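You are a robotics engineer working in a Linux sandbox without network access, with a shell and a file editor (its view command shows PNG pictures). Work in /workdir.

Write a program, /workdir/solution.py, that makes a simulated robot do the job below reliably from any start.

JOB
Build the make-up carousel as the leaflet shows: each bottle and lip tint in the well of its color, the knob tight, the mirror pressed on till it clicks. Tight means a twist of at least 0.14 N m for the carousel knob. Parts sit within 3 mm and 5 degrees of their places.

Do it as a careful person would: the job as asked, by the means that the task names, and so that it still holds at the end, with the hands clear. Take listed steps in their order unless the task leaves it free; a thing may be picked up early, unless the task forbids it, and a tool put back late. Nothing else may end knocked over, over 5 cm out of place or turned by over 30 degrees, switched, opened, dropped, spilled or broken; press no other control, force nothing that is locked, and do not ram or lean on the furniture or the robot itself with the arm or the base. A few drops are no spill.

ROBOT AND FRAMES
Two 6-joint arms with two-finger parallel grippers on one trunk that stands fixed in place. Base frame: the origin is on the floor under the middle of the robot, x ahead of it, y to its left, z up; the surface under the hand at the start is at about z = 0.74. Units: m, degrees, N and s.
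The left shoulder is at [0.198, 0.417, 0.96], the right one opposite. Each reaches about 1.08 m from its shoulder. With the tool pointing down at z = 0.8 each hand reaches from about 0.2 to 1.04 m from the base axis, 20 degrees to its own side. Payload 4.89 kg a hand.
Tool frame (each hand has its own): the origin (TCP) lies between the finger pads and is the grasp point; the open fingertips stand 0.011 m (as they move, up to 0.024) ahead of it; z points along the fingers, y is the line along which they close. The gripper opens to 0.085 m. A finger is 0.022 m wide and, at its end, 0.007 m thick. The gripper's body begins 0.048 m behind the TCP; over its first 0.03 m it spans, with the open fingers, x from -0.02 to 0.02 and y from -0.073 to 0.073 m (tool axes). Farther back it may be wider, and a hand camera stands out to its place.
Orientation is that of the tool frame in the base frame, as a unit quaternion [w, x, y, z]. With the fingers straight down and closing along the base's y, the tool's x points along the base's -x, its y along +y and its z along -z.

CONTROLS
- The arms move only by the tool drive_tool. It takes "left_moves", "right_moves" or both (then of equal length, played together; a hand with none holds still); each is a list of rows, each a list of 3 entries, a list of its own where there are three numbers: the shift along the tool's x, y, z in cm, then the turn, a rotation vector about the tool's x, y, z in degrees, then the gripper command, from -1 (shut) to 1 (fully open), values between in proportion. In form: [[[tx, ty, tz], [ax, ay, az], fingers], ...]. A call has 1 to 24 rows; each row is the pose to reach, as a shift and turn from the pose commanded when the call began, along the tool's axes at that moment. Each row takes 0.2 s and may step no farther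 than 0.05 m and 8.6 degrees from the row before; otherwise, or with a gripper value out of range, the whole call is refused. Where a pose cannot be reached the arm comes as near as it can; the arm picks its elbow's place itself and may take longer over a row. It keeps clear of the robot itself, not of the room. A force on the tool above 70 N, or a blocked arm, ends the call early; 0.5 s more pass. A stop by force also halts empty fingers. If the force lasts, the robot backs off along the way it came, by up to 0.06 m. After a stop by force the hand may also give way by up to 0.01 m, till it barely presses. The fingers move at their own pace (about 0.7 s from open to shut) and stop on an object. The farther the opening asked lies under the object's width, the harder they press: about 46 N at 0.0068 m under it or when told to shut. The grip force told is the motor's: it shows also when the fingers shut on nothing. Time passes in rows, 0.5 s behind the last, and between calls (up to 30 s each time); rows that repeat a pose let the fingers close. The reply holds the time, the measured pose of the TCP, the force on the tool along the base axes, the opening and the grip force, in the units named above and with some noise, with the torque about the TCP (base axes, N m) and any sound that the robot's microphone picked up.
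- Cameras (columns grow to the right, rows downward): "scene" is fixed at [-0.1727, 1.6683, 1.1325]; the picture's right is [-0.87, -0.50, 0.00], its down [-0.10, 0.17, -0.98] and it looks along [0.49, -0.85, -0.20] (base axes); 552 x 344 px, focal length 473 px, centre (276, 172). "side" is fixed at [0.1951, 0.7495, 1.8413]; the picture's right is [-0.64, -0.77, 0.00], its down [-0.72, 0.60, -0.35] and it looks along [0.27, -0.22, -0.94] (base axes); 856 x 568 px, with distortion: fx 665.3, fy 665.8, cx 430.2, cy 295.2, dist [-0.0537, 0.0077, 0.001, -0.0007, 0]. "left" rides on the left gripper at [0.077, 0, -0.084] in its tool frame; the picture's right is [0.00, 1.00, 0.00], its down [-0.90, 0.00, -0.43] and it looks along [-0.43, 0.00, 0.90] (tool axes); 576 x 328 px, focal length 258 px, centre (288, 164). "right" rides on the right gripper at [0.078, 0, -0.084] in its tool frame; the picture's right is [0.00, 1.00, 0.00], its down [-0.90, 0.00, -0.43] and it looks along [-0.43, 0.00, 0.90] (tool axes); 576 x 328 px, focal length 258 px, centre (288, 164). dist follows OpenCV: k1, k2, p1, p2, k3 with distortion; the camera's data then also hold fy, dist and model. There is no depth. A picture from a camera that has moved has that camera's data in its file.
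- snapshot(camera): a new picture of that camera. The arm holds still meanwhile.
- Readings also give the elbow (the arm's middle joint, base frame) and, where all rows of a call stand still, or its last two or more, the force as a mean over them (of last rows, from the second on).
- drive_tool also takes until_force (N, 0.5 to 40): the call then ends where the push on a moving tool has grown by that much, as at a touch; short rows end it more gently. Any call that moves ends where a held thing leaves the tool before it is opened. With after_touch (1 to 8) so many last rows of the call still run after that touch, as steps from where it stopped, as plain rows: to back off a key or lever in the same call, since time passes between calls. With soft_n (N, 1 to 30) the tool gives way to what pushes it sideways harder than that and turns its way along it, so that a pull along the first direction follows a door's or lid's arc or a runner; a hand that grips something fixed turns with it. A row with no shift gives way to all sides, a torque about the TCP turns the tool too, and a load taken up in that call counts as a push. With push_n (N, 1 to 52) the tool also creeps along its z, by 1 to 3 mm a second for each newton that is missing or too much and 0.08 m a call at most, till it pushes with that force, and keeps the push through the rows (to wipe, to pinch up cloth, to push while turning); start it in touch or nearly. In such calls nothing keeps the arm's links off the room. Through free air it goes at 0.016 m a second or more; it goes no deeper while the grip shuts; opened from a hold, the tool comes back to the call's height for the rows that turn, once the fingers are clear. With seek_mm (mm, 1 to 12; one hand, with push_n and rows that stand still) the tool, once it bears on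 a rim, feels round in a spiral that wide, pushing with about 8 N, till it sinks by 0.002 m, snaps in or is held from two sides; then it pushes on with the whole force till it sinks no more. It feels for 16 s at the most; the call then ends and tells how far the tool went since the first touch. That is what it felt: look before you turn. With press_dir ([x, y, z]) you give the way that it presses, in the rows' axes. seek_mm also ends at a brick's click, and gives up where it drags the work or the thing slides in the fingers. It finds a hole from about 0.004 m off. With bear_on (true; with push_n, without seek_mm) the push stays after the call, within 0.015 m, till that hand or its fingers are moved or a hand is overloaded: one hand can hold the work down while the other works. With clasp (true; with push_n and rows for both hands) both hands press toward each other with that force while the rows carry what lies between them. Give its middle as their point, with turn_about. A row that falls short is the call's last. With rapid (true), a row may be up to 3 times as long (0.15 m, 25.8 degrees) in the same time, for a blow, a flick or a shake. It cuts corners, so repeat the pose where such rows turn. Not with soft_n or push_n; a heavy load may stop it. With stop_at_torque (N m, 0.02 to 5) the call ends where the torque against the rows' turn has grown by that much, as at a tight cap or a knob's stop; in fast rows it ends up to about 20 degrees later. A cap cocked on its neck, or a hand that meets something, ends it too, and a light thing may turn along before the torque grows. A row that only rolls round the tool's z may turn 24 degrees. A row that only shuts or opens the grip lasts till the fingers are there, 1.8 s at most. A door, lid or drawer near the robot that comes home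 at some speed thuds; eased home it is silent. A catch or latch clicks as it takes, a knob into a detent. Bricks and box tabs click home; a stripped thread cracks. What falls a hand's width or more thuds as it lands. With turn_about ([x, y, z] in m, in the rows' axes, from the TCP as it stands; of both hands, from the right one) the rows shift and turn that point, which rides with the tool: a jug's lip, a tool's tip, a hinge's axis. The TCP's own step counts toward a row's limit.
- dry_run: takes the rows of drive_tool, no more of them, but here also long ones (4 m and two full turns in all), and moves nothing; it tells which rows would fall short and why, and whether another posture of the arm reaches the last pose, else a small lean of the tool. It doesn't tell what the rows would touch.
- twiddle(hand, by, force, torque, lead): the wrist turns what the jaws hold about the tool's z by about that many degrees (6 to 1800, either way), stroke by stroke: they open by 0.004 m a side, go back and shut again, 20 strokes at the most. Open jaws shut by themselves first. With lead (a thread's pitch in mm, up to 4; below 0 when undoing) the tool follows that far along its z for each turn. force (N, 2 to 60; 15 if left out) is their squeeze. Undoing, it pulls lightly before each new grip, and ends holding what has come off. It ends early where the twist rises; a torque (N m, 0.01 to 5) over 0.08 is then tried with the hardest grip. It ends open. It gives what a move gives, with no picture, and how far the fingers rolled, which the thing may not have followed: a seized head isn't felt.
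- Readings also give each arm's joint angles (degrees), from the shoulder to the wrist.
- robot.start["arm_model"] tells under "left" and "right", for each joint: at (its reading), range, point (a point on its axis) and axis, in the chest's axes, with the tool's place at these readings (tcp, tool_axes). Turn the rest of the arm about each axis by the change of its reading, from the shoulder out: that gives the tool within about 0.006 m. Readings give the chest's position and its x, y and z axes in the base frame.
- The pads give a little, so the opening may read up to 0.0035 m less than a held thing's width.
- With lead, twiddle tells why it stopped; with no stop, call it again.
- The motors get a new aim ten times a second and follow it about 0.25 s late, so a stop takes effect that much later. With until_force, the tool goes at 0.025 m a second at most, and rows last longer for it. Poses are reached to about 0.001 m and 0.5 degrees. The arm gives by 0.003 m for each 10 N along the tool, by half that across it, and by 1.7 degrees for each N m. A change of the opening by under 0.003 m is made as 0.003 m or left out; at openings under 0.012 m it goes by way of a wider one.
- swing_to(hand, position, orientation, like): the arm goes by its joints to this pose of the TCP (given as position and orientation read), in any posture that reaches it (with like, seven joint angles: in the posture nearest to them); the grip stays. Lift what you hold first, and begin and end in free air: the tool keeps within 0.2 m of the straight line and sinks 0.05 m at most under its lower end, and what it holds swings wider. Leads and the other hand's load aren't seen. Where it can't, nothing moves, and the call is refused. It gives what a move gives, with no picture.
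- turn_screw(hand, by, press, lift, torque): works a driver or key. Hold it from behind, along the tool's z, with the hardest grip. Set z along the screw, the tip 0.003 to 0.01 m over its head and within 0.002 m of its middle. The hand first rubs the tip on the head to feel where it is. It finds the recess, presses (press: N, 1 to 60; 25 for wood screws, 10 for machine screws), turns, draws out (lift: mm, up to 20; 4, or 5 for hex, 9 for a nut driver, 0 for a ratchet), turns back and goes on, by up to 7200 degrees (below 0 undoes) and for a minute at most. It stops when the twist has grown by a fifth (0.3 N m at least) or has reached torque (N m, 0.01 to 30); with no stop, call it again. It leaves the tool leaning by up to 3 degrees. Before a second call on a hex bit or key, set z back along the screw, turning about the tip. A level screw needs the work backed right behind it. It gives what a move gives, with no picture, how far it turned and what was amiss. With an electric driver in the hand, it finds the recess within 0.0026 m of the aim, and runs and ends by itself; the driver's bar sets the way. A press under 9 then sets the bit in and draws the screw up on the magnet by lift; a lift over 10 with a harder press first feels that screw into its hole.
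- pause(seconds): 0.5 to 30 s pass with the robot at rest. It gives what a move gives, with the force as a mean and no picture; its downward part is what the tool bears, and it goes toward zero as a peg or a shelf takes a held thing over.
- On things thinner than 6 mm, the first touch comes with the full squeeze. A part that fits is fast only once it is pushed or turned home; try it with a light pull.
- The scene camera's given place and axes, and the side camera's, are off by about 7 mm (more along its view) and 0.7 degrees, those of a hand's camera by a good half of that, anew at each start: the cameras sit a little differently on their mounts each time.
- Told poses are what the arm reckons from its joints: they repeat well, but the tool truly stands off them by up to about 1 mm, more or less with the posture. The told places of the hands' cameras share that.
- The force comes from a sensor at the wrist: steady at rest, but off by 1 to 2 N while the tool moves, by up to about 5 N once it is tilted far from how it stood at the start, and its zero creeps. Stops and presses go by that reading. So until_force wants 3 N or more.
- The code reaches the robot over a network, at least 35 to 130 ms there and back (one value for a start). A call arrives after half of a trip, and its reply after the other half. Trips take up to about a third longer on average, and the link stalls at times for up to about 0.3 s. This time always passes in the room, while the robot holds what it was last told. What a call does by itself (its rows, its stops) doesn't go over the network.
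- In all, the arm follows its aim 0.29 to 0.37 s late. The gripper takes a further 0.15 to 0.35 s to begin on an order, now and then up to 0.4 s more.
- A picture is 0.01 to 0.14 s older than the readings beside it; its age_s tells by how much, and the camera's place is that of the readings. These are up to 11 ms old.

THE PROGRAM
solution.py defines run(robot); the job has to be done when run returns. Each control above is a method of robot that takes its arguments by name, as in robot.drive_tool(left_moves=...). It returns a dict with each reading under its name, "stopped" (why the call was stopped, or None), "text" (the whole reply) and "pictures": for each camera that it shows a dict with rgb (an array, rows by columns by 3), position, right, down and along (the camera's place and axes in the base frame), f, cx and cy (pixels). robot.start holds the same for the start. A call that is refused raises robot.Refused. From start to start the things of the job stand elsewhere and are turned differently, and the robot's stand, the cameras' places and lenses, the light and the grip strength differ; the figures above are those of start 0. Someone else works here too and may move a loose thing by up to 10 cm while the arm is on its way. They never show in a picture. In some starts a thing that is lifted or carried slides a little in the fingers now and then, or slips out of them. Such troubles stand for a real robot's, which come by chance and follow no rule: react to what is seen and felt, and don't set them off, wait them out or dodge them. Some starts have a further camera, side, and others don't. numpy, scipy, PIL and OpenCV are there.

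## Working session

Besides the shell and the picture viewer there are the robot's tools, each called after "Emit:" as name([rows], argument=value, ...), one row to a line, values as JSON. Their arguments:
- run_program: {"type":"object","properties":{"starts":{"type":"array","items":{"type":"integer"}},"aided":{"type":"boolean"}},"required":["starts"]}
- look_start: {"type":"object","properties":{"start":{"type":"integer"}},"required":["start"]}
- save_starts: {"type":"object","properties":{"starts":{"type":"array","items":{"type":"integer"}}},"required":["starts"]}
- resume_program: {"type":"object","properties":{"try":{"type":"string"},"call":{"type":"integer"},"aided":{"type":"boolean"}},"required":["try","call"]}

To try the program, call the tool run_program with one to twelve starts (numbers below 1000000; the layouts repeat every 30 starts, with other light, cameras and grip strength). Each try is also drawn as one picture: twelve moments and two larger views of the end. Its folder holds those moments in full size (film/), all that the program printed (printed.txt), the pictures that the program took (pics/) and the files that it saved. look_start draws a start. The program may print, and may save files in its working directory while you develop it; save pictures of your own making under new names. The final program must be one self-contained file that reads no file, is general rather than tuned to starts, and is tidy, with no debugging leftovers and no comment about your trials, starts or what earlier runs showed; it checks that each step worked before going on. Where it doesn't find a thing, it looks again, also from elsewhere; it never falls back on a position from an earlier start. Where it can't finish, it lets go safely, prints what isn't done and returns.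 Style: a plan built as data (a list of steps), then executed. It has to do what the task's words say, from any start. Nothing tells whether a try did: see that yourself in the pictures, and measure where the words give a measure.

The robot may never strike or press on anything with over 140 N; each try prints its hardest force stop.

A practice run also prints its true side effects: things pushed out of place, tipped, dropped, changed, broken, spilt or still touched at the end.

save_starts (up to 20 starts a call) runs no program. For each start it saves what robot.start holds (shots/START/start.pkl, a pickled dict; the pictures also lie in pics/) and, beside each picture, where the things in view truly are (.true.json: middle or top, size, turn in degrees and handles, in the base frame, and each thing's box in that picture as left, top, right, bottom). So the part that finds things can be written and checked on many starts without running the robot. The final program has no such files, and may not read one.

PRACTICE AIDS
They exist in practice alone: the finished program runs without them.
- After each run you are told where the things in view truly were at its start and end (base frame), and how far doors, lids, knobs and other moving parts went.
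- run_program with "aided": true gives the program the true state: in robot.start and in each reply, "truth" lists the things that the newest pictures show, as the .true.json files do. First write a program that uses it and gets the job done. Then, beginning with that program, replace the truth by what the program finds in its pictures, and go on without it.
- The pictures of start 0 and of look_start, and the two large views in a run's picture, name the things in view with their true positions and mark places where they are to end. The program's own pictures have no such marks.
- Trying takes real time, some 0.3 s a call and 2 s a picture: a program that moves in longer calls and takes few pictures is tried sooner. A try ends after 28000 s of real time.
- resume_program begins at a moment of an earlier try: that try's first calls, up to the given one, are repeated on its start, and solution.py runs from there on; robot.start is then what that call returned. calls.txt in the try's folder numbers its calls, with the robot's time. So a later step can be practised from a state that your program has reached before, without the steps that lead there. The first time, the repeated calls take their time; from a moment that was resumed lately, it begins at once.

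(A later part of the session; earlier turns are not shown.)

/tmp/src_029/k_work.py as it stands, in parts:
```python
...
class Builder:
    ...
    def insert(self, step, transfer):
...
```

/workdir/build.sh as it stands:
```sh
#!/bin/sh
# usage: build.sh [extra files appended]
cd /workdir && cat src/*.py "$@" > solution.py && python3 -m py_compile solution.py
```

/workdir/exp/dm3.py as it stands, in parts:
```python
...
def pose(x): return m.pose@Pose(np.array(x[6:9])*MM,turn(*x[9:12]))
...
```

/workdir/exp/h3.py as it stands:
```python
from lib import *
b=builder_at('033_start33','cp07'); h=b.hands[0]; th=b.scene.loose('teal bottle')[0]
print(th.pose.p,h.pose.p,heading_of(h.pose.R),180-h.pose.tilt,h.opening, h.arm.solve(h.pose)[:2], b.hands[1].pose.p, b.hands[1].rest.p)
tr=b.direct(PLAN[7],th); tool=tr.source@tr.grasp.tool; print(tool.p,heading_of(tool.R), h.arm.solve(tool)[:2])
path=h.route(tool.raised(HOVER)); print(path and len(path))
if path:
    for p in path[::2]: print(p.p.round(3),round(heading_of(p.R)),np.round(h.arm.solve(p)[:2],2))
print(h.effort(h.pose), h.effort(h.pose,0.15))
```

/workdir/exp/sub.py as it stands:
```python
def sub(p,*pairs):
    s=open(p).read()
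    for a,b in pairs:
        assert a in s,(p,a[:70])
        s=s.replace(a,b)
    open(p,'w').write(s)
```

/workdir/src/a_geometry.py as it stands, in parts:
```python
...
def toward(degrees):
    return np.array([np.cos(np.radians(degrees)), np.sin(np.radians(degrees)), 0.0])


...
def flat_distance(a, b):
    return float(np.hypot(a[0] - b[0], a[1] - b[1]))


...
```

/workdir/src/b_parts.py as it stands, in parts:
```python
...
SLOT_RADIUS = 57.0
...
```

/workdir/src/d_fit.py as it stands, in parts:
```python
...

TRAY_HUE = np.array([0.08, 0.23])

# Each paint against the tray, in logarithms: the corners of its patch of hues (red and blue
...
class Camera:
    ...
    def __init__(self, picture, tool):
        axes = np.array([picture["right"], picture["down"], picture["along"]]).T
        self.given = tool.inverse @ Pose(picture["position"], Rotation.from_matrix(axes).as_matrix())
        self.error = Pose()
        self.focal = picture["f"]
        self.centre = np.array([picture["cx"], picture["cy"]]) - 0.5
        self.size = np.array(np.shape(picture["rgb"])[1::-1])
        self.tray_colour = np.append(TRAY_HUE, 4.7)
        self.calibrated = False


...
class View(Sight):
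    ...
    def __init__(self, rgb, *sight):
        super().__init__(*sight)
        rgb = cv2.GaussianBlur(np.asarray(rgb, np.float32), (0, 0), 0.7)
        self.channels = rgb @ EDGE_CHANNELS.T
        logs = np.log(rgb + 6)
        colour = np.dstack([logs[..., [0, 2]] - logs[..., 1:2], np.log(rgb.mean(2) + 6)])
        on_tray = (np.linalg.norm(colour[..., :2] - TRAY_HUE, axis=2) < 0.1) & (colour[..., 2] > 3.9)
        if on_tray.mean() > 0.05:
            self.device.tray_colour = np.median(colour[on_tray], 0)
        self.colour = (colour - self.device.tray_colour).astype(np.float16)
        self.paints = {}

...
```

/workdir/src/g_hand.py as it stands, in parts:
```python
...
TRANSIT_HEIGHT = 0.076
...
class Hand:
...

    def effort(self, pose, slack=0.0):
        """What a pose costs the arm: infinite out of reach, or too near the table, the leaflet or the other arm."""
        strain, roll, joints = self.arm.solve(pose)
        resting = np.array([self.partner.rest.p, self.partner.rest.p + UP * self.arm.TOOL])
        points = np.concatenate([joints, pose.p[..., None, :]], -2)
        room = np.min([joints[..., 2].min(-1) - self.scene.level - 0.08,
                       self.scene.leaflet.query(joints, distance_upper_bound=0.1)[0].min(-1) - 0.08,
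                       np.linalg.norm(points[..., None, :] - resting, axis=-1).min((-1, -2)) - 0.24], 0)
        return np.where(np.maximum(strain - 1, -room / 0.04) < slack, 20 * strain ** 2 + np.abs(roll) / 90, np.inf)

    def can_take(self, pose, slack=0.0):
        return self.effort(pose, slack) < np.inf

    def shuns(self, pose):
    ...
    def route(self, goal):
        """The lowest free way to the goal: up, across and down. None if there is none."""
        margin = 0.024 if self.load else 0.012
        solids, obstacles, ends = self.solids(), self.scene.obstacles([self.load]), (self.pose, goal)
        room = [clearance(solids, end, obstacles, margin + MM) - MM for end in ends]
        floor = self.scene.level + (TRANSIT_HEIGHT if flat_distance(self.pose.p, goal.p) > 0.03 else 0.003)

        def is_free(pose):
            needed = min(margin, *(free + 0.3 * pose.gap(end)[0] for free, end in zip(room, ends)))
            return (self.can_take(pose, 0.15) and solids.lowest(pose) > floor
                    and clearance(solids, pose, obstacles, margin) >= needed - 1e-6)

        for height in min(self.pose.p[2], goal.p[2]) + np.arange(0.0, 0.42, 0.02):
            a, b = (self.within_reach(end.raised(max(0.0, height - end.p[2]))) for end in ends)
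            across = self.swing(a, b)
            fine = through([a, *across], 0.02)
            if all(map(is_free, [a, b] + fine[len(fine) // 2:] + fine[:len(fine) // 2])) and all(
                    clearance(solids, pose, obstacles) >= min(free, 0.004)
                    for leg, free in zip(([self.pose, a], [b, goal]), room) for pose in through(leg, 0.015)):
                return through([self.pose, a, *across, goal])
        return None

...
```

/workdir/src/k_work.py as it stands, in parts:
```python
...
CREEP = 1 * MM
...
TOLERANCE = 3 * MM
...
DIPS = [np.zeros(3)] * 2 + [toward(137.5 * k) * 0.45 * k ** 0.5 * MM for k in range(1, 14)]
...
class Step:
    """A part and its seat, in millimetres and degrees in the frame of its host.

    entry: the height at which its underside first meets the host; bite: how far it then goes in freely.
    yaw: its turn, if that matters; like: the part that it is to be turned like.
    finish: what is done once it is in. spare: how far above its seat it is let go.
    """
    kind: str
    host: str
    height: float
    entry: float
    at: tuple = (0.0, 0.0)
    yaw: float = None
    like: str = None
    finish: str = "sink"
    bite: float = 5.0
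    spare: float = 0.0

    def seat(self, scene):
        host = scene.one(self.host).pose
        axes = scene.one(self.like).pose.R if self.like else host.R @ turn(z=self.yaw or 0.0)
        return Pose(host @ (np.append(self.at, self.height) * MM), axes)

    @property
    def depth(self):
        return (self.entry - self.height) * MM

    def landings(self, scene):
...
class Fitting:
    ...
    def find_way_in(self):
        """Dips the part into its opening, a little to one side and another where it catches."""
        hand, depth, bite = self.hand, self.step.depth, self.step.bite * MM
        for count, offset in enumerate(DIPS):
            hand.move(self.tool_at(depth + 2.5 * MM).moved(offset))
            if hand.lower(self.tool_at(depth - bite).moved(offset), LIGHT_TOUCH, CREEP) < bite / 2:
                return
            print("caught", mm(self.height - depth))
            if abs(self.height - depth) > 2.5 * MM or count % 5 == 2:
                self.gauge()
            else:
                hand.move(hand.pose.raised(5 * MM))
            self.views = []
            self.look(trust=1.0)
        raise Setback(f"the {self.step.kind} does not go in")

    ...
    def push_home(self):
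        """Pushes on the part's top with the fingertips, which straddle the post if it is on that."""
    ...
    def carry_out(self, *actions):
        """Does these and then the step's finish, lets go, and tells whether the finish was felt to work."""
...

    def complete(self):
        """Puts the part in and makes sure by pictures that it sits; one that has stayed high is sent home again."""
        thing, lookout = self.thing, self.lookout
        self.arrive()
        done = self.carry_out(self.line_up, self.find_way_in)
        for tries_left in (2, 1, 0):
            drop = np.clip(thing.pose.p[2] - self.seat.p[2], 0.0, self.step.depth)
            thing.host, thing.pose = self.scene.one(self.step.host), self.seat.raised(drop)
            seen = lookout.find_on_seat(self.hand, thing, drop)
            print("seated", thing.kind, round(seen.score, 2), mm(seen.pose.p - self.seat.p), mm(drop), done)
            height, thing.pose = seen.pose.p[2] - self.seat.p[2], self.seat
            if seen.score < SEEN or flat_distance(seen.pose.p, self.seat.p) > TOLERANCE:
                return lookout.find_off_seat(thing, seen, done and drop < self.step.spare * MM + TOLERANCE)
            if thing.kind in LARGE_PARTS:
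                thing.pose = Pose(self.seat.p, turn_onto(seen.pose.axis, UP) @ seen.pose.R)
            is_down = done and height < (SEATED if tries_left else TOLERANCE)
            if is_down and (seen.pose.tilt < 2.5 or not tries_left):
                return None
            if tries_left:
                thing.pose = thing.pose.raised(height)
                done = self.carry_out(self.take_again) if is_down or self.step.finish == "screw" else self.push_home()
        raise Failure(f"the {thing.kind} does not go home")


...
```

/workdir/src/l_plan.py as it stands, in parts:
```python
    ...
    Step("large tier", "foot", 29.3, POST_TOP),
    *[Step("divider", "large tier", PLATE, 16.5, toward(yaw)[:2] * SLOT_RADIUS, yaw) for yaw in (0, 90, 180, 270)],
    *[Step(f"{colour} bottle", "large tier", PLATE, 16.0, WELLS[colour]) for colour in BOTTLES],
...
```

```bash
cd /workdir; cat > /tmp/e1.py <<'EOF'
import sys; sys.path.insert(0,'/workdir/exp')
from sub import sub
sub('/workdir/src/d_fit.py',
("TRAY_HUE = np.array([0.08, 0.23])\n", "TRAY_COLOUR = np.array([0.10, 0.22, 4.7])\n"),
("""        self.tray_colour = np.append(TRAY_HUE, 4.7)
        self.calibrated = False
""", """        self.tray_colour = TRAY_COLOUR
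        self.calibrated = False
        self.balanced(np.asarray(picture["rgb"], np.float32))

    def balanced(self, rgb):
        \"\"\"A picture's hues and brightness against the tray, whose colour is learnt anew if enough of it shows.\"\"\"
        logs = np.log(rgb + 6)
        colour = np.dstack([logs[..., [0, 2]] - logs[..., 1:2], np.log(rgb.mean(2) + 6)])
        red, blue, light = np.moveaxis(colour - TRAY_COLOUR, 2, 0)
        on_tray = (np.abs(red + blue) < 0.14) & (np.abs(red - blue) < 0.35) & (light > -0.8)
        if on_tray.mean() > 0.05:
            self.tray_colour = np.median(colour[on_tray], 0)
        return colour - self.tray_colour
"""),
("""        logs = np.log(rgb + 6)
        colour = np.dstack([logs[..., [0, 2]] - logs[..., 1:2], np.log(rgb.mean(2) + 6)])
        on_tray = (np.linalg.norm(colour[..., :2] - TRAY_HUE, axis=2) < 0.1) & (colour[..., 2] > 3.9)
        if on_tray.mean() > 0.05:
            self.device.tray_colour = np.median(colour[on_tray], 0)
        self.colour = (colour - self.device.tray_colour).astype(np.float16)
""", """        self.colour = self.device.balanced(rgb).astype(np.float16)
"""))
sub('/workdir/src/g_hand.py',
('''    def effort(self, pose, slack=0.0):
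        """What a pose costs the arm: infinite out of reach, or too near the table, the leaflet or the other arm."""
''','''    def demands(self, pose):
        """What a pose costs the arm, and how far it goes beyond its limits or too near the table, the leaflet or the
        other arm; below zero it does not."""
'''),
('''        return np.where(np.maximum(strain - 1, -room / 0.04) < slack, 20 * strain ** 2 + np.abs(roll) / 90, np.inf)

    def can_take(self, pose, slack=0.0):
        return self.effort(pose, slack) < np.inf
''','''        return 20 * strain ** 2 + np.abs(roll) / 90, np.maximum(strain - 1, -room / 0.04)

    def effort(self, pose):
        cost, excess = self.demands(pose)
        return np.where(excess < 0, cost, np.inf)

    def can_take(self, pose, slack=0.0):
        return self.demands(pose)[1] < slack
'''),
('''        floor = self.scene.level + (TRANSIT_HEIGHT if flat_distance(self.pose.p, goal.p) > 0.03 else 0.003)
''','''        floor = self.scene.level + (TRANSIT_HEIGHT if flat_distance(self.pose.p, goal.p) > 0.03 else 0.003)
        slack = 0.15 + max(0.0, *(self.demands(end)[1] for end in ends))
'''),
("return (self.can_take(pose, 0.15) and","return (self.can_take(pose, slack) and"))
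sub('/workdir/src/k_work.py',
('''    finish: what is done once it is in. spare: how far above its seat it is let go.
''','''    finish: what is done once it is in. spare: how far above its seat it is let go.
    stretch: how widely it is moved along its x and y to find the way in.
'''),
('''    spare: float = 0.0

    def seat''','''    spare: float = 0.0
    stretch: tuple = (1.0, 1.0)

    def seat'''),
('''        for count, offset in enumerate(DIPS):
            hand.move''','''        for count, dip in enumerate(DIPS):
            offset = self.seat.R[:, :2] @ (dip[:2] * self.step.stretch)
            hand.move'''),
("LIGHT_TOUCH, CREEP) < bite / 2:","LIGHT_TOUCH, CREEP) < min(bite / 2, TOLERANCE):"),
('''                done = self.carry_out(self.take_again) if is_down or self.step.finish == "screw" else self.push_home()
''','''                done = self.send_home(is_down)
'''),
('''    def complete(self):
''','''    def send_home(self, is_down):
        """Works once more on a part that leans, or has stayed high, or has not been felt to hold."""
        if is_down or self.step.finish == "screw":
            return self.carry_out(self.take_again)
        if self.step.host in ("foot", "knob"):
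            return self.push_home()
        return self.carry_out(self.take_again, self.withdraw, self.line_up, self.find_way_in)

    def complete(self):
'''))
sub('/workdir/src/l_plan.py',
('''toward(yaw)[:2] * SLOT_RADIUS, yaw) for yaw in (0, 90, 180, 270)],''','''toward(yaw)[:2] * SLOT_RADIUS, yaw, bite=9.0, stretch=(3.5, 0.6))
      for yaw in (0, 90, 180, 270)],'''))
EOF
python /tmp/e1.py; grep -n "TRAY_HUE" -r src exp/dev.py exp/lib.py exp/ov.py; echo '{"text":200}' > dev.json; ./build.sh exp/dev.py; cd exp; export OMP_NUM_THREADS=1 OPENBLAS_NUM_THREADS=1; python h3.py
```

```text
[0.29703434 0.67705671 0.74832369] [0.5429 0.3985 0.8721] -237.10007794207448 83.01244465097218 0.0279 (np.float64(1.1768781945127875), np.float64(172.4219548628197)) [ 0.3868 -0.7144  1.111 ] [ 0.38688372 -0.71461747  1.11      ]
[0.29704218 0.67705839 0.80727523] 74.98855444470442 (np.float64(0.0), np.float64(5.144824884371895))
21
[0.543 0.398 0.9  ] -237 [  1.18 172.42]
[0.549 0.431 0.927] -239 [  0.96 167.02]
[0.558 0.503 0.927] -243 [  0.71 148.69]
[0.561 0.573 0.927] -248 [  0.81 119.55]
[0.55  0.648 0.927] -254 [ 0.39 84.87]
[0.519 0.7   0.927] -262 [ 0.   62.39]
[0.469 0.722 0.927] -269 [ 0.   45.85]
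[0.401 0.716 0.927] 84 [ 0.   29.17]
[0.334 0.693 0.927] 78 [ 0.   13.52]
[0.297 0.677 0.927] 75 [0.   5.14]
[0.297 0.677 0.867] 75 [0.   5.14]Traceback (most recent call last):
  File "/workdir/exp/h3.py", line 8, in <module>
    print(h.effort(h.pose), h.effort(h.pose,0.15))
                            ~~~~~~~~^^^^^^^^^^^^^
TypeError: Hand.effort() takes 2 positional arguments but 3 were given
```

Emit:
run_program(starts=[47,48,49,50,51,52,53,54,56,57], aided=true)

```text
start 47: the program ran to its end; ended at 1375 s after 926 calls; force stops 0; side effects: none; picture: runs/035_start47/film.png
truly, at the start (base frame, m): carousel foot middle [0.844, 0.089, 0.829], turned -135.0 degrees; turntable bearing middle [0.738, 0.27, 0.752], turned -157.0 degrees; large carousel tier middle [1.021, 0.245, 0.765], turned -135.0 degrees; carousel divider middle [0.58, -0.134, 0.773], turned -135.0 degrees; carousel divider middle [0.605, -0.16, 0.773], turned -135.0 degrees; carousel divider middle [0.631, -0.185, 0.773], turned -135.0 degrees; carousel divider middle [0.656, -0.211, 0.773], turned -135.0 degrees; red nail lacquer middle [0.689, 0.069, 0.779], turned 31.0 degrees; teal nail lacquer middle [0.973, 0.453, 0.779], turned 32.0 degrees; yellow nail lacquer middle [0.687, 0.206, 0.779], turned -69.0 degrees; blue nail lacquer middle [0.944, 0.401, 0.779], turned 149.0 degrees; carousel spacer middle [0.618, -0.042, 0.771], turned -168.0 degrees; small carousel tier middle [0.752, -0.074, 0.767], turned -135.0 degrees; pink lip tint middle [0.53, 0.071, 0.773], turned -51.0 degrees; orange lip tint middle [0.71, 0.021, 0.781], turned -123.0 degrees; purple lip tint middle [0.571, 0.088, 0.781], turned 25.0 degrees
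truly, at the end (base frame, m): carousel foot middle [0.845, 0.089, 0.829], turned -135.0 degrees; turntable bearing middle [0.845, 0.089, 0.772], turned 52.0 degrees; large carousel tier middle [0.845, 0.089, 0.794], turned -137.0 degrees; carousel divider middle [0.804, 0.051, 0.807], turned -137.0 degrees; carousel divider middle [0.884, 0.048, 0.807], turned 133.0 degrees; carousel divider middle [0.887, 0.128, 0.807], turned 43.0 degrees; carousel divider middle [0.806, 0.131, 0.807], turned 133.0 degrees; red nail lacquer middle [0.843, 0.025, 0.813], turned -1.0 degrees; teal nail lacquer middle [0.911, 0.086, 0.813], turned -169.0 degrees; yellow nail lacquer middle [0.847, 0.154, 0.813], turned -101.0 degrees; blue nail lacquer middle [0.78, 0.091, 0.813], turned 132.0 degrees; carousel spacer middle [0.845, 0.089, 0.834], turned -139.0 degrees; small carousel tier middle [0.845, 0.089, 0.876], turned -137.0 degrees; pink lip tint middle [0.817, 0.063, 0.895], turned -8.0 degrees; orange lip tint middle [0.871, 0.061, 0.895], turned -140.0 degrees; purple lip tint middle [0.873, 0.114, 0.895], turned 69.0 degrees
19 CPs ['Trying again: the teal bottle has slipped out of the fingers.', 'Trying again: the fingers have missed the small tier.']

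start 48: the program ran to its end; ended at 1233 s after 856 calls; force stops 0; side effects: none; picture: runs/035_start48/film.png
truly, at the start (base frame, m): carousel foot middle [0.434, 0.61, 0.829], turned -90.0 degrees; turntable bearing middle [0.259, 0.484, 0.752], turned -164.0 degrees; large carousel tier middle [0.449, 0.845, 0.765], turned -90.0 degrees; carousel divider middle [0.405, 0.265, 0.773], turned -90.0 degrees; carousel divider middle [0.441, 0.265, 0.773], turned -90.0 degrees; carousel divider middle [0.477, 0.265, 0.773], turned -90.0 degrees; carousel divider middle [0.513, 0.265, 0.773], turned -90.0 degrees; red nail lacquer middle [0.346, 0.472, 0.779], turned -121.0 degrees; teal nail lacquer middle [0.271, 0.848, 0.779], turned -26.0 degrees; yellow nail lacquer middle [0.239, 0.564, 0.779], turned -14.0 degrees; blue nail lacquer middle [0.317, 0.959, 0.779], turned 24.0 degrees; carousel spacer middle [0.375, 0.353, 0.771], turned 168.0 degrees; small carousel tier middle [0.484, 0.43, 0.767], turned -90.0 degrees; pink lip tint middle [0.292, 0.595, 0.781], turned 41.0 degrees; orange lip tint middle [0.253, 0.749, 0.781], turned 25.0 degrees; purple lip tint middle [0.319, 0.53, 0.781], turned -105.0 degrees
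truly, at the end (base frame, m): carousel foot middle [0.434, 0.61, 0.829], turned -90.0 degrees; turntable bearing middle [0.434, 0.61, 0.772], turned -133.0 degrees; large carousel tier middle [0.434, 0.61, 0.794], turned -89.0 degrees; carousel divider middle [0.435, 0.554, 0.807], turned 91.0 degrees; carousel divider middle [0.491, 0.612, 0.807], turned -179.0 degrees; carousel divider middle [0.433, 0.667, 0.807], turned -89.0 degrees; carousel divider middle [0.377, 0.609, 0.807], turned 1.0 degrees; red nail lacquer middle [0.481, 0.565, 0.813], turned -105.0 degrees; teal nail lacquer middle [0.48, 0.657, 0.813], turned -40.0 degrees; yellow nail lacquer middle [0.387, 0.655, 0.813], turned 2.0 degrees; blue nail lacquer middle [0.389, 0.564, 0.813], turned -4.0 degrees; carousel spacer middle [0.434, 0.61, 0.834], turned 82.0 degrees; small carousel tier middle [0.435, 0.61, 0.876], turned -90.0 degrees; pink lip tint middle [0.435, 0.573, 0.895], turned 71.0 degrees; orange lip tint middle [0.473, 0.611, 0.895], turned -35.0 degrees; purple lip tint middle [0.434, 0.649, 0.895], turned -105.0 degrees
19 CPs ['Trying again: the spacer is no longer where it was.']

start 49: the program ran to its end; ended at 905 s after 810 calls; force stops 0; side effects: mc nail red broken; picture: runs/035_start49/film.png
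truly, at the start (base frame, m): carousel foot middle [0.774, 0.089, 0.829], turned -135.0 degrees; turntable bearing middle [0.737, 0.33, 0.752], turned 78.0 degrees; large carousel tier middle [0.95, 0.245, 0.765], turned -135.0 degrees; carousel divider middle [0.509, -0.134, 0.773], turned -135.0 degrees; carousel divider middle [0.535, -0.16, 0.773], turned -135.0 degrees; carousel divider middle [0.56, -0.185, 0.773], turned -135.0 degrees; carousel divider middle [0.585, -0.211, 0.773], turned -135.0 degrees; red nail lacquer middle [0.546, 0.102, 0.779], turned -96.0 degrees; teal nail lacquer middle [0.818, 0.36, 0.779], turned 158.0 degrees; yellow nail lacquer middle [0.416, -0.021, 0.779], turned -57.0 degrees; blue nail lacquer middle [0.908, 0.386, 0.779], turned 70.0 degrees; carousel spacer middle [0.546, -0.058, 0.771], turned 47.0 degrees; small carousel tier middle [0.648, -0.113, 0.767], turned -20.0 degrees; pink lip tint middle [0.443, 0.011, 0.781], turned -79.0 degrees; orange lip tint middle [0.745, 0.232, 0.781], turned -124.0 degrees; purple lip tint middle [0.635, 0.123, 0.781], turned 174.0 degrees
truly, at the end (base frame, m): carousel foot middle [0.774, 0.089, 0.829], turned -135.0 degrees; turntable bearing middle [0.773, 0.089, 0.772], turned 53.0 degrees; large carousel tier middle [0.774, 0.089, 0.794], turned -133.0 degrees; carousel divider middle [0.735, 0.047, 0.807], turned -133.0 degrees; carousel divider middle [0.816, 0.05, 0.807], turned 137.0 degrees; carousel divider middle [0.812, 0.13, 0.807], turned 48.0 degrees; carousel divider middle [0.732, 0.128, 0.807], turned 137.0 degrees; red nail lacquer middle [-3.591, -5.101, -59.975], turned -84.0 degrees; teal nail lacquer middle [0.818, 0.36, 0.779], turned 158.0 degrees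; yellow nail lacquer middle [0.416, -0.021, 0.779], turned -57.0 degrees; blue nail lacquer middle [0.908, 0.386, 0.779], turned 70.0 degrees; carousel spacer middle [0.546, -0.058, 0.771], turned 47.0 degrees; small carousel tier middle [0.648, -0.113, 0.767], turned -20.0 degrees; pink lip tint middle [0.443, 0.011, 0.781], turned -79.0 degrees; orange lip tint middle [0.745, 0.232, 0.781], turned -124.0 degrees; purple lip tint middle [0.635, 0.123, 0.781], turned 174.0 degrees
7 CPs ['Trying again: the red bottle is nowhere to be seen.', 'Trying again: the red bottle is nowhere to be seen.', 'Trying again: the red bottle is nowhere to be seen.', 'Stopping: the red bottle could not be put in its place. Not done: red bottle, teal bottle, yellow bottle, blue bottle, spacer, small tier, washer, knob, pink tint, orange tint, purple tint, brown tint, mirror.']

start 50: the program ran to its end; ended at 1392 s after 979 calls; force stops 0; side effects: none; picture: runs/035_start50/film.png
truly, at the start (base frame, m): carousel foot middle [0.774, 0.018, 0.829], turned -135.0 degrees; turntable bearing middle [0.532, 0.069, 0.751], turned 6.0 degrees; large carousel tier middle [0.95, 0.174, 0.765], turned -135.0 degrees; carousel divider middle [0.509, -0.205, 0.773], turned -135.0 degrees; carousel divider middle [0.535, -0.231, 0.773], turned -135.0 degrees; carousel divider middle [0.56, -0.256, 0.773], turned -135.0 degrees; carousel divider middle [0.585, -0.281, 0.773], turned -135.0 degrees; red nail lacquer middle [0.604, -0.013, 0.779], turned 115.0 degrees; teal nail lacquer middle [0.856, 0.343, 0.779], turned 34.0 degrees; yellow nail lacquer middle [0.641, 0.059, 0.779], turned -16.0 degrees; blue nail lacquer middle [0.909, 0.369, 0.779], turned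 116.0 degrees; carousel spacer middle [0.466, -0.029, 0.771], turned -117.0 degrees; small carousel tier middle [0.677, -0.125, 0.767], turned -59.0 degrees; pink lip tint middle [0.473, -0.084, 0.781], turned -147.0 degrees; orange lip tint middle [0.653, 0.111, 0.781], turned -72.0 degrees; purple lip tint middle [0.605, 0.121, 0.781], turned 116.0 degrees
truly, at the end (base frame, m): carousel foot middle [0.774, 0.019, 0.829], turned -135.0 degrees; turntable bearing middle [0.774, 0.019, 0.772], turned 51.0 degrees; large carousel tier middle [0.774, 0.019, 0.794], turned -133.0 degrees; carousel divider middle [0.735, -0.022, 0.807], turned -133.0 degrees; carousel divider middle [0.815, -0.019, 0.807], turned 138.0 degrees; carousel divider middle [0.812, 0.061, 0.807], turned 47.0 degrees; carousel divider middle [0.731, 0.058, 0.807], turned -43.0 degrees; red nail lacquer middle [0.776, -0.046, 0.813], turned 117.0 degrees; teal nail lacquer middle [0.838, 0.022, 0.813], turned 21.0 degrees; yellow nail lacquer middle [0.771, 0.084, 0.813], turned -29.0 degrees; blue nail lacquer middle [0.708, 0.016, 0.813], turned 88.0 degrees; carousel spacer middle [0.774, 0.019, 0.834], turned -87.0 degrees; small carousel tier middle [0.774, 0.019, 0.876], turned -133.0 degrees; pink lip tint middle [0.748, -0.009, 0.895], turned -69.0 degrees; orange lip tint middle [0.801, -0.007, 0.895], turned -85.0 degrees; purple lip tint middle [0.799, 0.046, 0.895], turned 179.0 degrees
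19 CPs ['Trying again: the large tier is no longer where it was.', 'Trying again: the divider is not on its seat.']

start 51: the program ran to its end; ended at 2324 s after 1533 calls; force stops 0; side effects: none; picture: runs/035_start51/film.png
truly, at the start (base frame, m): carousel foot middle [0.809, -0.088, 0.829], turned -135.0 degrees; turntable bearing middle [0.802, 0.11, 0.752], turned -135.0 degrees; large carousel tier middle [1.027, 0.127, 0.765], turned -39.0 degrees; carousel divider middle [0.544, -0.311, 0.773], turned -135.0 degrees; carousel divider middle [0.57, -0.337, 0.773], turned -135.0 degrees; carousel divider middle [0.595, -0.362, 0.773], turned -135.0 degrees; carousel divider middle [0.621, -0.387, 0.773], turned -135.0 degrees; red nail lacquer middle [0.581, -0.059, 0.779], turned -60.0 degrees; teal nail lacquer middle [0.908, 0.27, 0.779], turned 174.0 degrees; yellow nail lacquer middle [0.647, -0.141, 0.779], turned -131.0 degrees; blue nail lacquer middle [0.911, 0.192, 0.779], turned -135.0 degrees; carousel spacer middle [0.629, 0.014, 0.771], turned -35.0 degrees; small carousel tier middle [0.711, -0.276, 0.767], turned 36.0 degrees; pink lip tint middle [0.701, -0.153, 0.781], turned 94.0 degrees; orange lip tint middle [0.749, 0.132, 0.781], turned -169.0 degrees; purple lip tint middle [0.732, 0.062, 0.781], turned 71.0 degrees
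truly, at the end (base frame, m): carousel foot middle [0.808, -0.092, 0.829], turned -139.0 degrees; turntable bearing middle [0.808, -0.092, 0.772], turned -147.0 degrees; large carousel tier middle [0.808, -0.092, 0.794], turned -46.0 degrees; carousel divider middle [0.848, -0.132, 0.807], turned -46.0 degrees; carousel divider middle [0.769, -0.05, 0.807], turned -46.0 degrees; carousel divider middle [0.768, -0.133, 0.807], turned -136.0 degrees; carousel divider middle [0.85, -0.055, 0.807], turned 44.0 degrees; red nail lacquer middle [0.872, -0.094, 0.813], turned -45.0 degrees; teal nail lacquer middle [0.809, -0.027, 0.813], turned -164.0 degrees; yellow nail lacquer middle [0.743, -0.091, 0.813], turned -133.0 degrees; blue nail lacquer middle [0.806, -0.157, 0.813], turned -137.0 degrees; carousel spacer middle [0.808, -0.092, 0.834], turned -146.0 degrees; small carousel tier middle [0.808, -0.092, 0.876], turned -48.0 degrees; pink lip tint middle [0.834, -0.119, 0.895], turned 85.0 degrees; orange lip tint middle [0.835, -0.067, 0.895], turned -158.0 degrees; purple lip tint middle [0.782, -0.063, 0.895], turned 51.0 degrees
19 CPs ['Trying again: the fingers have missed the divider.', 'Trying again: the fingers have missed the divider.', 'Trying again: the teal bottle has slipped out of the fingers.', 'Trying again: the spacer has slipped out of the fingers.']

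start 52: the program ran to its end; ended at 1498 s after 1077 calls; force stops 0; side effects: none; picture: runs/035_start52/film.png
truly, at the start (base frame, m): carousel foot middle [0.809, 0.035, 0.829], turned 37.0 degrees; turntable bearing middle [0.734, 0.259, 0.752], turned -144.0 degrees; large carousel tier middle [0.986, 0.209, 0.765], turned -135.0 degrees; carousel divider middle [0.544, -0.17, 0.773], turned -135.0 degrees; carousel divider middle [0.57, -0.195, 0.773], turned -135.0 degrees; carousel divider middle [0.595, -0.221, 0.773], turned -135.0 degrees; carousel divider middle [0.621, -0.246, 0.773], turned -135.0 degrees; red nail lacquer middle [0.68, 0.145, 0.779], turned 129.0 degrees; teal nail lacquer middle [0.855, 0.298, 0.779], turned -135.0 degrees; yellow nail lacquer middle [0.544, 0.046, 0.779], turned -123.0 degrees; blue nail lacquer middle [0.967, 0.389, 0.779], turned 119.0 degrees; carousel spacer middle [0.64, 0.009, 0.771], turned 69.0 degrees; small carousel tier middle [0.7, -0.117, 0.767], turned 115.0 degrees; pink lip tint middle [0.493, -0.022, 0.781], turned 157.0 degrees; orange lip tint middle [0.646, 0.23, 0.749], turned -134.0 degrees; purple lip tint middle [0.435, -0.073, 0.781], turned 129.0 degrees
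truly, at the end (base frame, m): carousel foot middle [0.805, 0.035, 0.829], turned 36.0 degrees; turntable bearing middle [0.805, 0.035, 0.772], turned -148.0 degrees; large carousel tier middle [0.805, 0.035, 0.794], turned -134.0 degrees; carousel divider middle [0.766, -0.006, 0.807], turned -134.0 degrees; carousel divider middle [0.846, -0.005, 0.807], turned 136.0 degrees; carousel divider middle [0.845, 0.075, 0.807], turned 46.0 degrees; carousel divider middle [0.765, 0.074, 0.807], turned -44.0 degrees; red nail lacquer middle [0.807, -0.031, 0.813], turned 114.0 degrees; teal nail lacquer middle [0.87, 0.037, 0.813], turned -149.0 degrees; yellow nail lacquer middle [0.805, 0.1, 0.813], turned -120.0 degrees; blue nail lacquer middle [0.741, 0.034, 0.813], turned 106.0 degrees; carousel spacer middle [0.805, 0.035, 0.834], turned 118.0 degrees; small carousel tier middle [0.805, 0.035, 0.876], turned -128.0 degrees; pink lip tint middle [0.781, 0.005, 0.895], turned -137.0 degrees; orange lip tint middle [0.947, -0.019, 0.749], turned -16.0 degrees; purple lip tint middle [0.435, -0.073, 0.781], turned 129.0 degrees
16 CPs ['Trying again: the orange tint is not on its seat.', 'Trying again: the orange tint is not on its seat.', 'Stopping: the orange tint could not be put in its place. Not done: orange tint, purple tint, brown tint, mirror.']

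start 53: the program ran to its end; ended at 1204 s after 837 calls; force stops 0; side effects: none; picture: runs/035_start53/film.png
truly, at the start (base frame, m): carousel foot middle [0.809, -0.017, 0.829], turned -135.0 degrees; turntable bearing middle [0.822, 0.211, 0.752], turned 106.0 degrees; large carousel tier middle [0.986, 0.139, 0.765], turned -135.0 degrees; carousel divider middle [0.544, -0.24, 0.773], turned -135.0 degrees; carousel divider middle [0.57, -0.266, 0.773], turned -135.0 degrees; carousel divider middle [0.595, -0.291, 0.773], turned -135.0 degrees; carousel divider middle [0.621, -0.317, 0.773], turned -135.0 degrees; red nail lacquer middle [0.641, 0.009, 0.779], turned -15.0 degrees; teal nail lacquer middle [0.878, 0.329, 0.779], turned 173.0 degrees; yellow nail lacquer middle [0.523, -0.055, 0.779], turned -103.0 degrees; blue nail lacquer middle [0.998, 0.305, 0.779], turned 148.0 degrees; carousel spacer middle [0.456, -0.095, 0.771], turned 22.0 degrees; small carousel tier middle [0.717, -0.18, 0.767], turned -135.0 degrees; pink lip tint middle [0.618, -0.03, 0.781], turned 113.0 degrees; orange lip tint middle [0.578, -0.099, 0.781], turned -50.0 degrees; purple lip tint middle [0.715, 0.056, 0.781], turned -153.0 degrees
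truly, at the end (base frame, m): carousel foot middle [0.809, -0.017, 0.829], turned -135.0 degrees; turntable bearing middle [0.809, -0.017, 0.772], turned 97.0 degrees; large carousel tier middle [0.809, -0.017, 0.794], turned -135.0 degrees; carousel divider middle [0.769, -0.057, 0.807], turned -135.0 degrees; carousel divider middle [0.769, 0.023, 0.807], turned 135.0 degrees; carousel divider middle [0.85, -0.057, 0.807], turned -45.0 degrees; carousel divider middle [0.849, 0.023, 0.807], turned -134.0 degrees; red nail lacquer middle [0.81, -0.082, 0.813], turned -29.0 degrees; teal nail lacquer middle [0.874, -0.016, 0.813], turned 158.0 degrees; yellow nail lacquer middle [0.809, 0.048, 0.813], turned -102.0 degrees; blue nail lacquer middle [0.745, -0.017, 0.813], turned 119.0 degrees; carousel spacer middle [0.809, -0.017, 0.834], turned 64.0 degrees; small carousel tier middle [0.809, -0.017, 0.876], turned -134.0 degrees; pink lip tint middle [0.783, -0.044, 0.895], turned 175.0 degrees; orange lip tint middle [0.837, -0.043, 0.895], turned -63.0 degrees; purple lip tint middle [0.836, 0.01, 0.895], turned -107.0 degrees
19 CPs []

start 54: the program ran to its end; ended at 1441 s after 977 calls; force stops 0; side effects: none; picture: runs/035_start54/film.png
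truly, at the start (base frame, m): carousel foot middle [0.484, 0.56, 0.829], turned -90.0 degrees; turntable bearing middle [0.294, 0.698, 0.752], turned 12.0 degrees; large carousel tier middle [0.499, 0.795, 0.765], turned -90.0 degrees; carousel divider middle [0.455, 0.215, 0.773], turned -90.0 degrees; carousel divider middle [0.491, 0.215, 0.773], turned -90.0 degrees; carousel divider middle [0.527, 0.215, 0.773], turned -90.0 degrees; carousel divider middle [0.563, 0.215, 0.773], turned -90.0 degrees; red nail lacquer middle [0.321, 0.446, 0.779], turned 18.0 degrees; teal nail lacquer middle [0.286, 0.791, 0.779], turned -43.0 degrees; yellow nail lacquer middle [0.303, 0.547, 0.779], turned -49.0 degrees; blue nail lacquer middle [0.373, 0.892, 0.779], turned -104.0 degrees; carousel spacer middle [0.243, 0.62, 0.752], turned -84.0 degrees; small carousel tier middle [0.516, 0.392, 0.767], turned 20.0 degrees; pink lip tint middle [0.357, 0.359, 0.781], turned 10.0 degrees; orange lip tint middle [0.363, 0.583, 0.781], turned -80.0 degrees; purple lip tint middle [0.395, 0.399, 0.781], turned 112.0 degrees
truly, at the end (base frame, m): carousel foot middle [0.485, 0.558, 0.829], turned -93.0 degrees; turntable bearing middle [0.485, 0.558, 0.772], turned -40.0 degrees; large carousel tier middle [0.485, 0.558, 0.794], turned -91.0 degrees; carousel divider middle [0.484, 0.501, 0.807], turned 88.0 degrees; carousel divider middle [0.542, 0.557, 0.807], turned -1.0 degrees; carousel divider middle [0.486, 0.615, 0.807], turned -91.0 degrees; carousel divider middle [0.428, 0.559, 0.807], turned 179.0 degrees; red nail lacquer middle [0.529, 0.511, 0.813], turned 33.0 degrees; teal nail lacquer middle [0.531, 0.603, 0.813], turned -89.0 degrees; yellow nail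 lacquer middle [0.44, 0.604, 0.813], turned -49.0 degrees; blue nail lacquer middle [0.438, 0.513, 0.813], turned -150.0 degrees; carousel spacer middle [0.485, 0.558, 0.834], turned -160.0 degrees; small carousel tier middle [0.485, 0.558, 0.876], turned -91.0 degrees; pink lip tint middle [0.486, 0.52, 0.895], turned 68.0 degrees; orange lip tint middle [0.524, 0.558, 0.895], turned -81.0 degrees; purple lip tint middle [0.486, 0.596, 0.895], turned 171.0 degrees
19 CPs ['Trying again: the mirror does not go in.', 'Trying again: the fingers have missed the mirror.']

start 56: the program ran to its end; ended at 1515 s after 978 calls; force stops 0; side effects: none; picture: runs/035_start56/film.png
truly, at the start (base frame, m): carousel foot middle [0.774, -0.052, 0.829], turned -135.0 degrees; turntable bearing middle [0.767, 0.146, 0.752], turned -135.0 degrees; large carousel tier middle [0.95, 0.103, 0.765], turned -135.0 degrees; carousel divider middle [0.509, -0.276, 0.773], turned -135.0 degrees; carousel divider middle [0.535, -0.301, 0.773], turned -135.0 degrees; carousel divider middle [0.56, -0.327, 0.773], turned -135.0 degrees; carousel divider middle [0.585, -0.352, 0.773], turned -135.0 degrees; red nail lacquer middle [0.704, 0.076, 0.779], turned 73.0 degrees; teal nail lacquer middle [0.839, 0.269, 0.779], turned -51.0 degrees; yellow nail lacquer middle [0.493, -0.11, 0.779], turned -83.0 degrees; blue nail lacquer middle [0.955, 0.285, 0.779], turned 62.0 degrees; carousel spacer middle [0.59, 0.014, 0.771], turned -60.0 degrees; small carousel tier middle [0.646, -0.238, 0.767], turned -39.0 degrees; pink lip tint middle [0.51, -0.062, 0.781], turned 70.0 degrees; orange lip tint middle [0.653, -0.007, 0.781], turned -41.0 degrees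; purple lip tint middle [0.53, -0.196, 0.781], turned 124.0 degrees
truly, at the end (base frame, m): carousel foot middle [0.773, -0.052, 0.829], turned -135.0 degrees; turntable bearing middle [0.773, -0.052, 0.773], turned -143.0 degrees; large carousel tier middle [0.773, -0.053, 0.794], turned -141.0 degrees; carousel divider middle [0.729, -0.089, 0.807], turned 39.0 degrees; carousel divider middle [0.811, -0.095, 0.807], turned -51.0 degrees; carousel divider middle [0.818, -0.016, 0.807], turned -141.0 degrees; carousel divider middle [0.718, -0.026, 0.796], turned -50.0 degrees; red nail lacquer middle [0.703, 0.076, 0.779], turned 73.0 degrees; teal nail lacquer middle [0.839, 0.269, 0.779], turned -51.0 degrees; yellow nail lacquer middle [0.492, -0.109, 0.779], turned -82.0 degrees; blue nail lacquer middle [0.955, 0.285, 0.779], turned 62.0 degrees; carousel spacer middle [0.589, 0.015, 0.771], turned -60.0 degrees; small carousel tier middle [0.595, -0.231, 0.767], turned -40.0 degrees; pink lip tint middle [0.509, -0.061, 0.781], turned 70.0 degrees; orange lip tint middle [0.653, -0.007, 0.781], turned -41.0 degrees; purple lip tint middle [0.529, -0.195, 0.781], turned 124.0 degrees
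6 CPs ['Trying again: the divider is no longer where it was.', 'Trying again: the divider is no longer where it was.', 'Trying again: the divider is no longer where it was.', 'Stopping: the divider could not be put in its place. Not done: divider, red bottle, teal bottle, yellow bottle, blue bottle, spacer, small tier, washer, knob, pink tint, orange tint, purple tint, brown tint, mirror.']

start 57: the program ran to its end; ended at 1198 s after 843 calls; force stops 0; side effects: none; picture: runs/035_start57/film.png
truly, at the start (base frame, m): carousel foot middle [0.435, 0.517, 0.829], turned -89.0 degrees; turntable bearing middle [0.229, 0.618, 0.751], turned -12.0 degrees; large carousel tier middle [0.447, 0.752, 0.765], turned -89.0 degrees; carousel divider middle [0.41, 0.172, 0.773], turned -89.0 degrees; carousel divider middle [0.446, 0.172, 0.773], turned -89.0 degrees; carousel divider middle [0.482, 0.172, 0.773], turned -89.0 degrees; carousel divider middle [0.518, 0.173, 0.773], turned -89.0 degrees; red nail lacquer middle [0.25, 0.389, 0.779], turned 92.0 degrees; teal nail lacquer middle [0.235, 0.722, 0.779], turned -174.0 degrees; yellow nail lacquer middle [0.254, 0.306, 0.779], turned 39.0 degrees; blue nail lacquer middle [0.3, 0.802, 0.779], turned 62.0 degrees; carousel spacer middle [0.24, 0.204, 0.771], turned 74.0 degrees; small carousel tier middle [0.487, 0.338, 0.767], turned -89.0 degrees; pink lip tint middle [0.264, 0.149, 0.781], turned -55.0 degrees; orange lip tint middle [0.238, 0.565, 0.781], turned -101.0 degrees; purple lip tint middle [0.402, 0.255, 0.781], turned 19.0 degrees
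truly, at the end (base frame, m): carousel foot middle [0.435, 0.517, 0.829], turned -89.0 degrees; turntable bearing middle [0.435, 0.517, 0.772], turned -13.0 degrees; large carousel tier middle [0.435, 0.517, 0.794], turned -91.0 degrees; carousel divider middle [0.433, 0.459, 0.807], turned 88.0 degrees; carousel divider middle [0.492, 0.515, 0.807], turned -1.0 degrees; carousel divider middle [0.436, 0.574, 0.807], turned -91.0 degrees; carousel divider middle [0.378, 0.518, 0.807], turned -1.0 degrees; red nail lacquer middle [0.48, 0.469, 0.813], turned 135.0 degrees; teal nail lacquer middle [0.481, 0.562, 0.813], turned 138.0 degrees; yellow nail lacquer middle [0.39, 0.563, 0.813], turned 113.0 degrees; blue nail lacquer middle [0.387, 0.471, 0.813], turned 14.0 degrees; carousel spacer middle [0.434, 0.517, 0.834], turned -68.0 degrees; small carousel tier middle [0.435, 0.517, 0.876], turned -92.0 degrees; pink lip tint middle [0.434, 0.479, 0.895], turned 47.0 degrees; orange lip tint middle [0.473, 0.515, 0.895], turned -119.0 degrees; purple lip tint middle [0.437, 0.554, 0.895], turned 91.0 degrees
19 CPs []
```

```bash
cd /workdir; ./lg 035_start49 170 | awk '/^CP 6/{f=1} f' | head -24; echo; ./lg 035_start47 170 | grep -B14 -A3 "Trying again" | grep -v '^host'
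```

```text
CP 6 call 294 t=424 cpu=84 pic=86 red bottle
take #294 red bottle left c0 lean 0 world 0/0 tip [0,0,35.0] gap 6
seen red bottle 0.77 [-0.22,-0.27,0.22] [0,0,0] t0
#303 uf7.0 z=808.6 F=[-0.1,-0.9,0.2] w=28.0 | 
seen red bottle 0.74 [0.06,-0.05,-0.03] [0,0,0] t0
load p91 0.65 [0.07,0.03,0.01] [0,0,0] w16.4 TRUE [0,0,0] t0/0
#310 { z=932.4 F=[0.1,-0.7,-0.5] w=0 | heard: thud r 5: the held thing left the tool; the commanded pose is now the measured one
> Trying again: the red bottle has slipped out of the fingers.
> Trying again: the red bottle is nowhere to be seen.
> Trying again: the red bottle is nowhere to be seen.
> Trying again: the red bottle is nowhere to be seen.
> Trying again: the red bottle is nowhere to be seen.
> Trying again: the red bottle is nowhere to be seen.
> Trying again: the red bottle is nowhere to be seen.
> Trying again: the red bottle is nowhere to be seen.
> Trying again: the red bottle is nowhere to be seen.
> Trying again: the red bottle is nowhere to be seen.
> Stopping: the red bottle could not be put in its place. Not done: red bottle,teal bottle,yellow bottle,blue bottle,spacer,small tier,washer,knob,pink tint,orange tint,p
MB 287

#321 uf27.9 z=841.0 F=[-1.7,-0.7,10.2] w=16.0 | 
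#322 uf22.9 z=840.8 F=[-1.9,-0.6,15.1] w=16.0 | 
#323 uf18.0 z=840.3 F=[-1.6,-2.3,18.1] w=16.0 | 
#324 uf15.0 z=840.1 F=[-1.8,-2.1,22.6] w=16.0 | 
> red bottle pressed 1.2
> seated red bottle 0.68 [-0.2,0.5,-0.2] 1.2 True
CP 7 call 333 t=489 cpu=89 pic=95 teal bottle
take #333 teal bottle left c3 lean 15 world 15/15 tip [0,0,35.0] gap 6
seen teal bottle 0.86 [0.33,0.12,-0.01] [0,0,0] t0
#342 uf7.0 z=806.5 F=[-0.8,-1.0,-0.1] w=27.7 | 
seen teal bottle 0.83 [0.02,-0.03,-0.18] [0,0,0] t0
load p100 0.71 [0.1,-0.1,0.07] [0,0,0] w16.4 TRUE [0,0,2.0] t1/0
#349 { z=909.7 F=[-0.3,-0.3,-0.9] w=0 | r 5: the held thing left the tool; the commanded pose is now the measured one
> Trying again: the teal bottle has slipped out of the fingers.
seen teal bottle 0.71 [0.12,0.03,0.51] [0,-0.8,-0.1] t91
take #369 teal bottle left c18 lean 45 world 46/45 tip [0,-6.0,41.0] gap 6
seen teal bottle 0.75 [0.55,0.36,-1.44] [0.3,-3.7,-0.4] t88
--
#516 uf16.7 z=844.8 F=[-8.1,1.5,18.9] w=26.1 | 
#517 uf11.7 z=844.8 F=[-9.8,2.0,23.6] w=26.1 | 
#518 ufnp.float64(7.0) z=844.7 F=[-7.2,1.2,26.6] w=26.1 | 
#519 ufnp.float64(4.0) z=844.6 F=[-5.3,-0.2,1.8] w=26.1 | r 2: TOUCH
> spacer pressed 0.7
> seated spacer 0.77 [0.1,-0.3,1.0] 1.0 True
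CP 11 call 536 t=767 cpu=125 pic=157 small tier
take #536 small tier left c3 lean 8 world 8/8 tip [0,0,14.0] gap 6
seen small tier 0.86 [-0.12,-0.16,0.06] [-0.2,0.1,-0.1] t0
#545 uf7.0 z=786.2 F=[0.1,-0.5,-0.1] w=37.4 | 
seen small tier 0.66 [0,0,-0.01] [0,0,0] t0
! take the fingers have missed the small tier
> Trying again: the fingers have missed the small tier.
take #559 small tier left c4 lean 7 world 7/8 tip [0,0,14.0] gap 6
seen small tier 0.86 [0,0.02,-0.83] [0,0,-0.2] t0
#568 uf7.0 z=786.4 F=[-0.5,-1.2,0] w=37.8 | 
```

```bash
cd /workdir; for r in runs/029* runs/03*; do [ -f $r/log.txt ] || continue; awk -v R=$(basename $r) '/take #/{n++; k=$3" "$4; t=$2} /until_force.: 7.0/{match($0,/z=[0-9.]+/); z0=substr($0,RSTART+2,RLENGTH-2)} /left the tool/{match($0,/z=[0-9.]+/); z=substr($0,RSTART+2,RLENGTH-2); match($0,/row [0-9]+/); rr=substr($0,RSTART,RLENGTH); match($0,/w=[0-9.]+/); w=substr($0,RSTART,RLENGTH); printf "%s take%d %s %s call%s dz=%.0f %s %s %s\n", R,n,k,t,$1,z-z0,rr,w,($0~/thud/?"thud":"")}' $r/log.txt; done
```

```text
029_start1 take15 knob left #517 call#533 dz=172 row 7 w=0.0 thud
030_start2 take1 bearing left #67 call#83 dz=113 row 4 w=0.0 
030_start2 take18 mirror right #826 call#864 dz=44 row 16 w=0.0 
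030_start2 take19 mirror right #884 call#927 dz=161 row 5 w=33.6 
030_start2 take19 mirror right #884 call#956 dz=161 row 4 w=36.8 
030_start5 take1 bearing left #67 call#98 dz=84 row 13 w=9.9 
030_start8 take2 bearing left #91 call#191 dz=118 row 17 w=0.0 thud
030_start8 take4 large tier #304 call#321 dz=184 row 6 w=0.0 thud
031_start33 take2 large tier #119 call#131 dz=-1 row 1 w=0.0 
032_start30 take2 large tier #116 call#132 dz=120 row 4 w=0.0 
032_start37 take20 mirror left #796 call#808 dz=1 row 1 w=0.0 
032_start38 take1 bearing left #63 call#79 dz=172 row 6 w=0.0 
032_start40 take1 bearing left #68 call#84 dz=151 row 5 w=0.0 
033_start32 take1 bearing left #67 call#83 dz=153 row 5 w=1.4 
033_start43 take1 bearing left #67 call#116 dz=29 row 2 w=15.9 
033_start43 take9 divider left #420 call#434 dz=22 row 4 w=0.0 
033_start45 take2 large tier #155 call#171 dz=182 row 6 w=0.0 thud
035_start47 take8 teal bottle #333 call#349 dz=103 row 5 w=0.0 
035_start49 take7 red bottle #294 call#310 dz=124 row 5 w=0.0 thud
035_start51 take1 bearing left #96 call#112 dz=144 row 4 w=25.2 
035_start51 take5 divider right #302 call#339 dz=182 row 10 w=0.0 thud
035_start51 take9 divider right #505 call#517 dz=-2 row 1 w=0.0 
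035_start51 take16 teal bottle #772 call#788 dz=102 row 4 w=0.0 
035_start51 take21 spacer left #926 call#942 dz=161 row 6 w=0.0 thud
```

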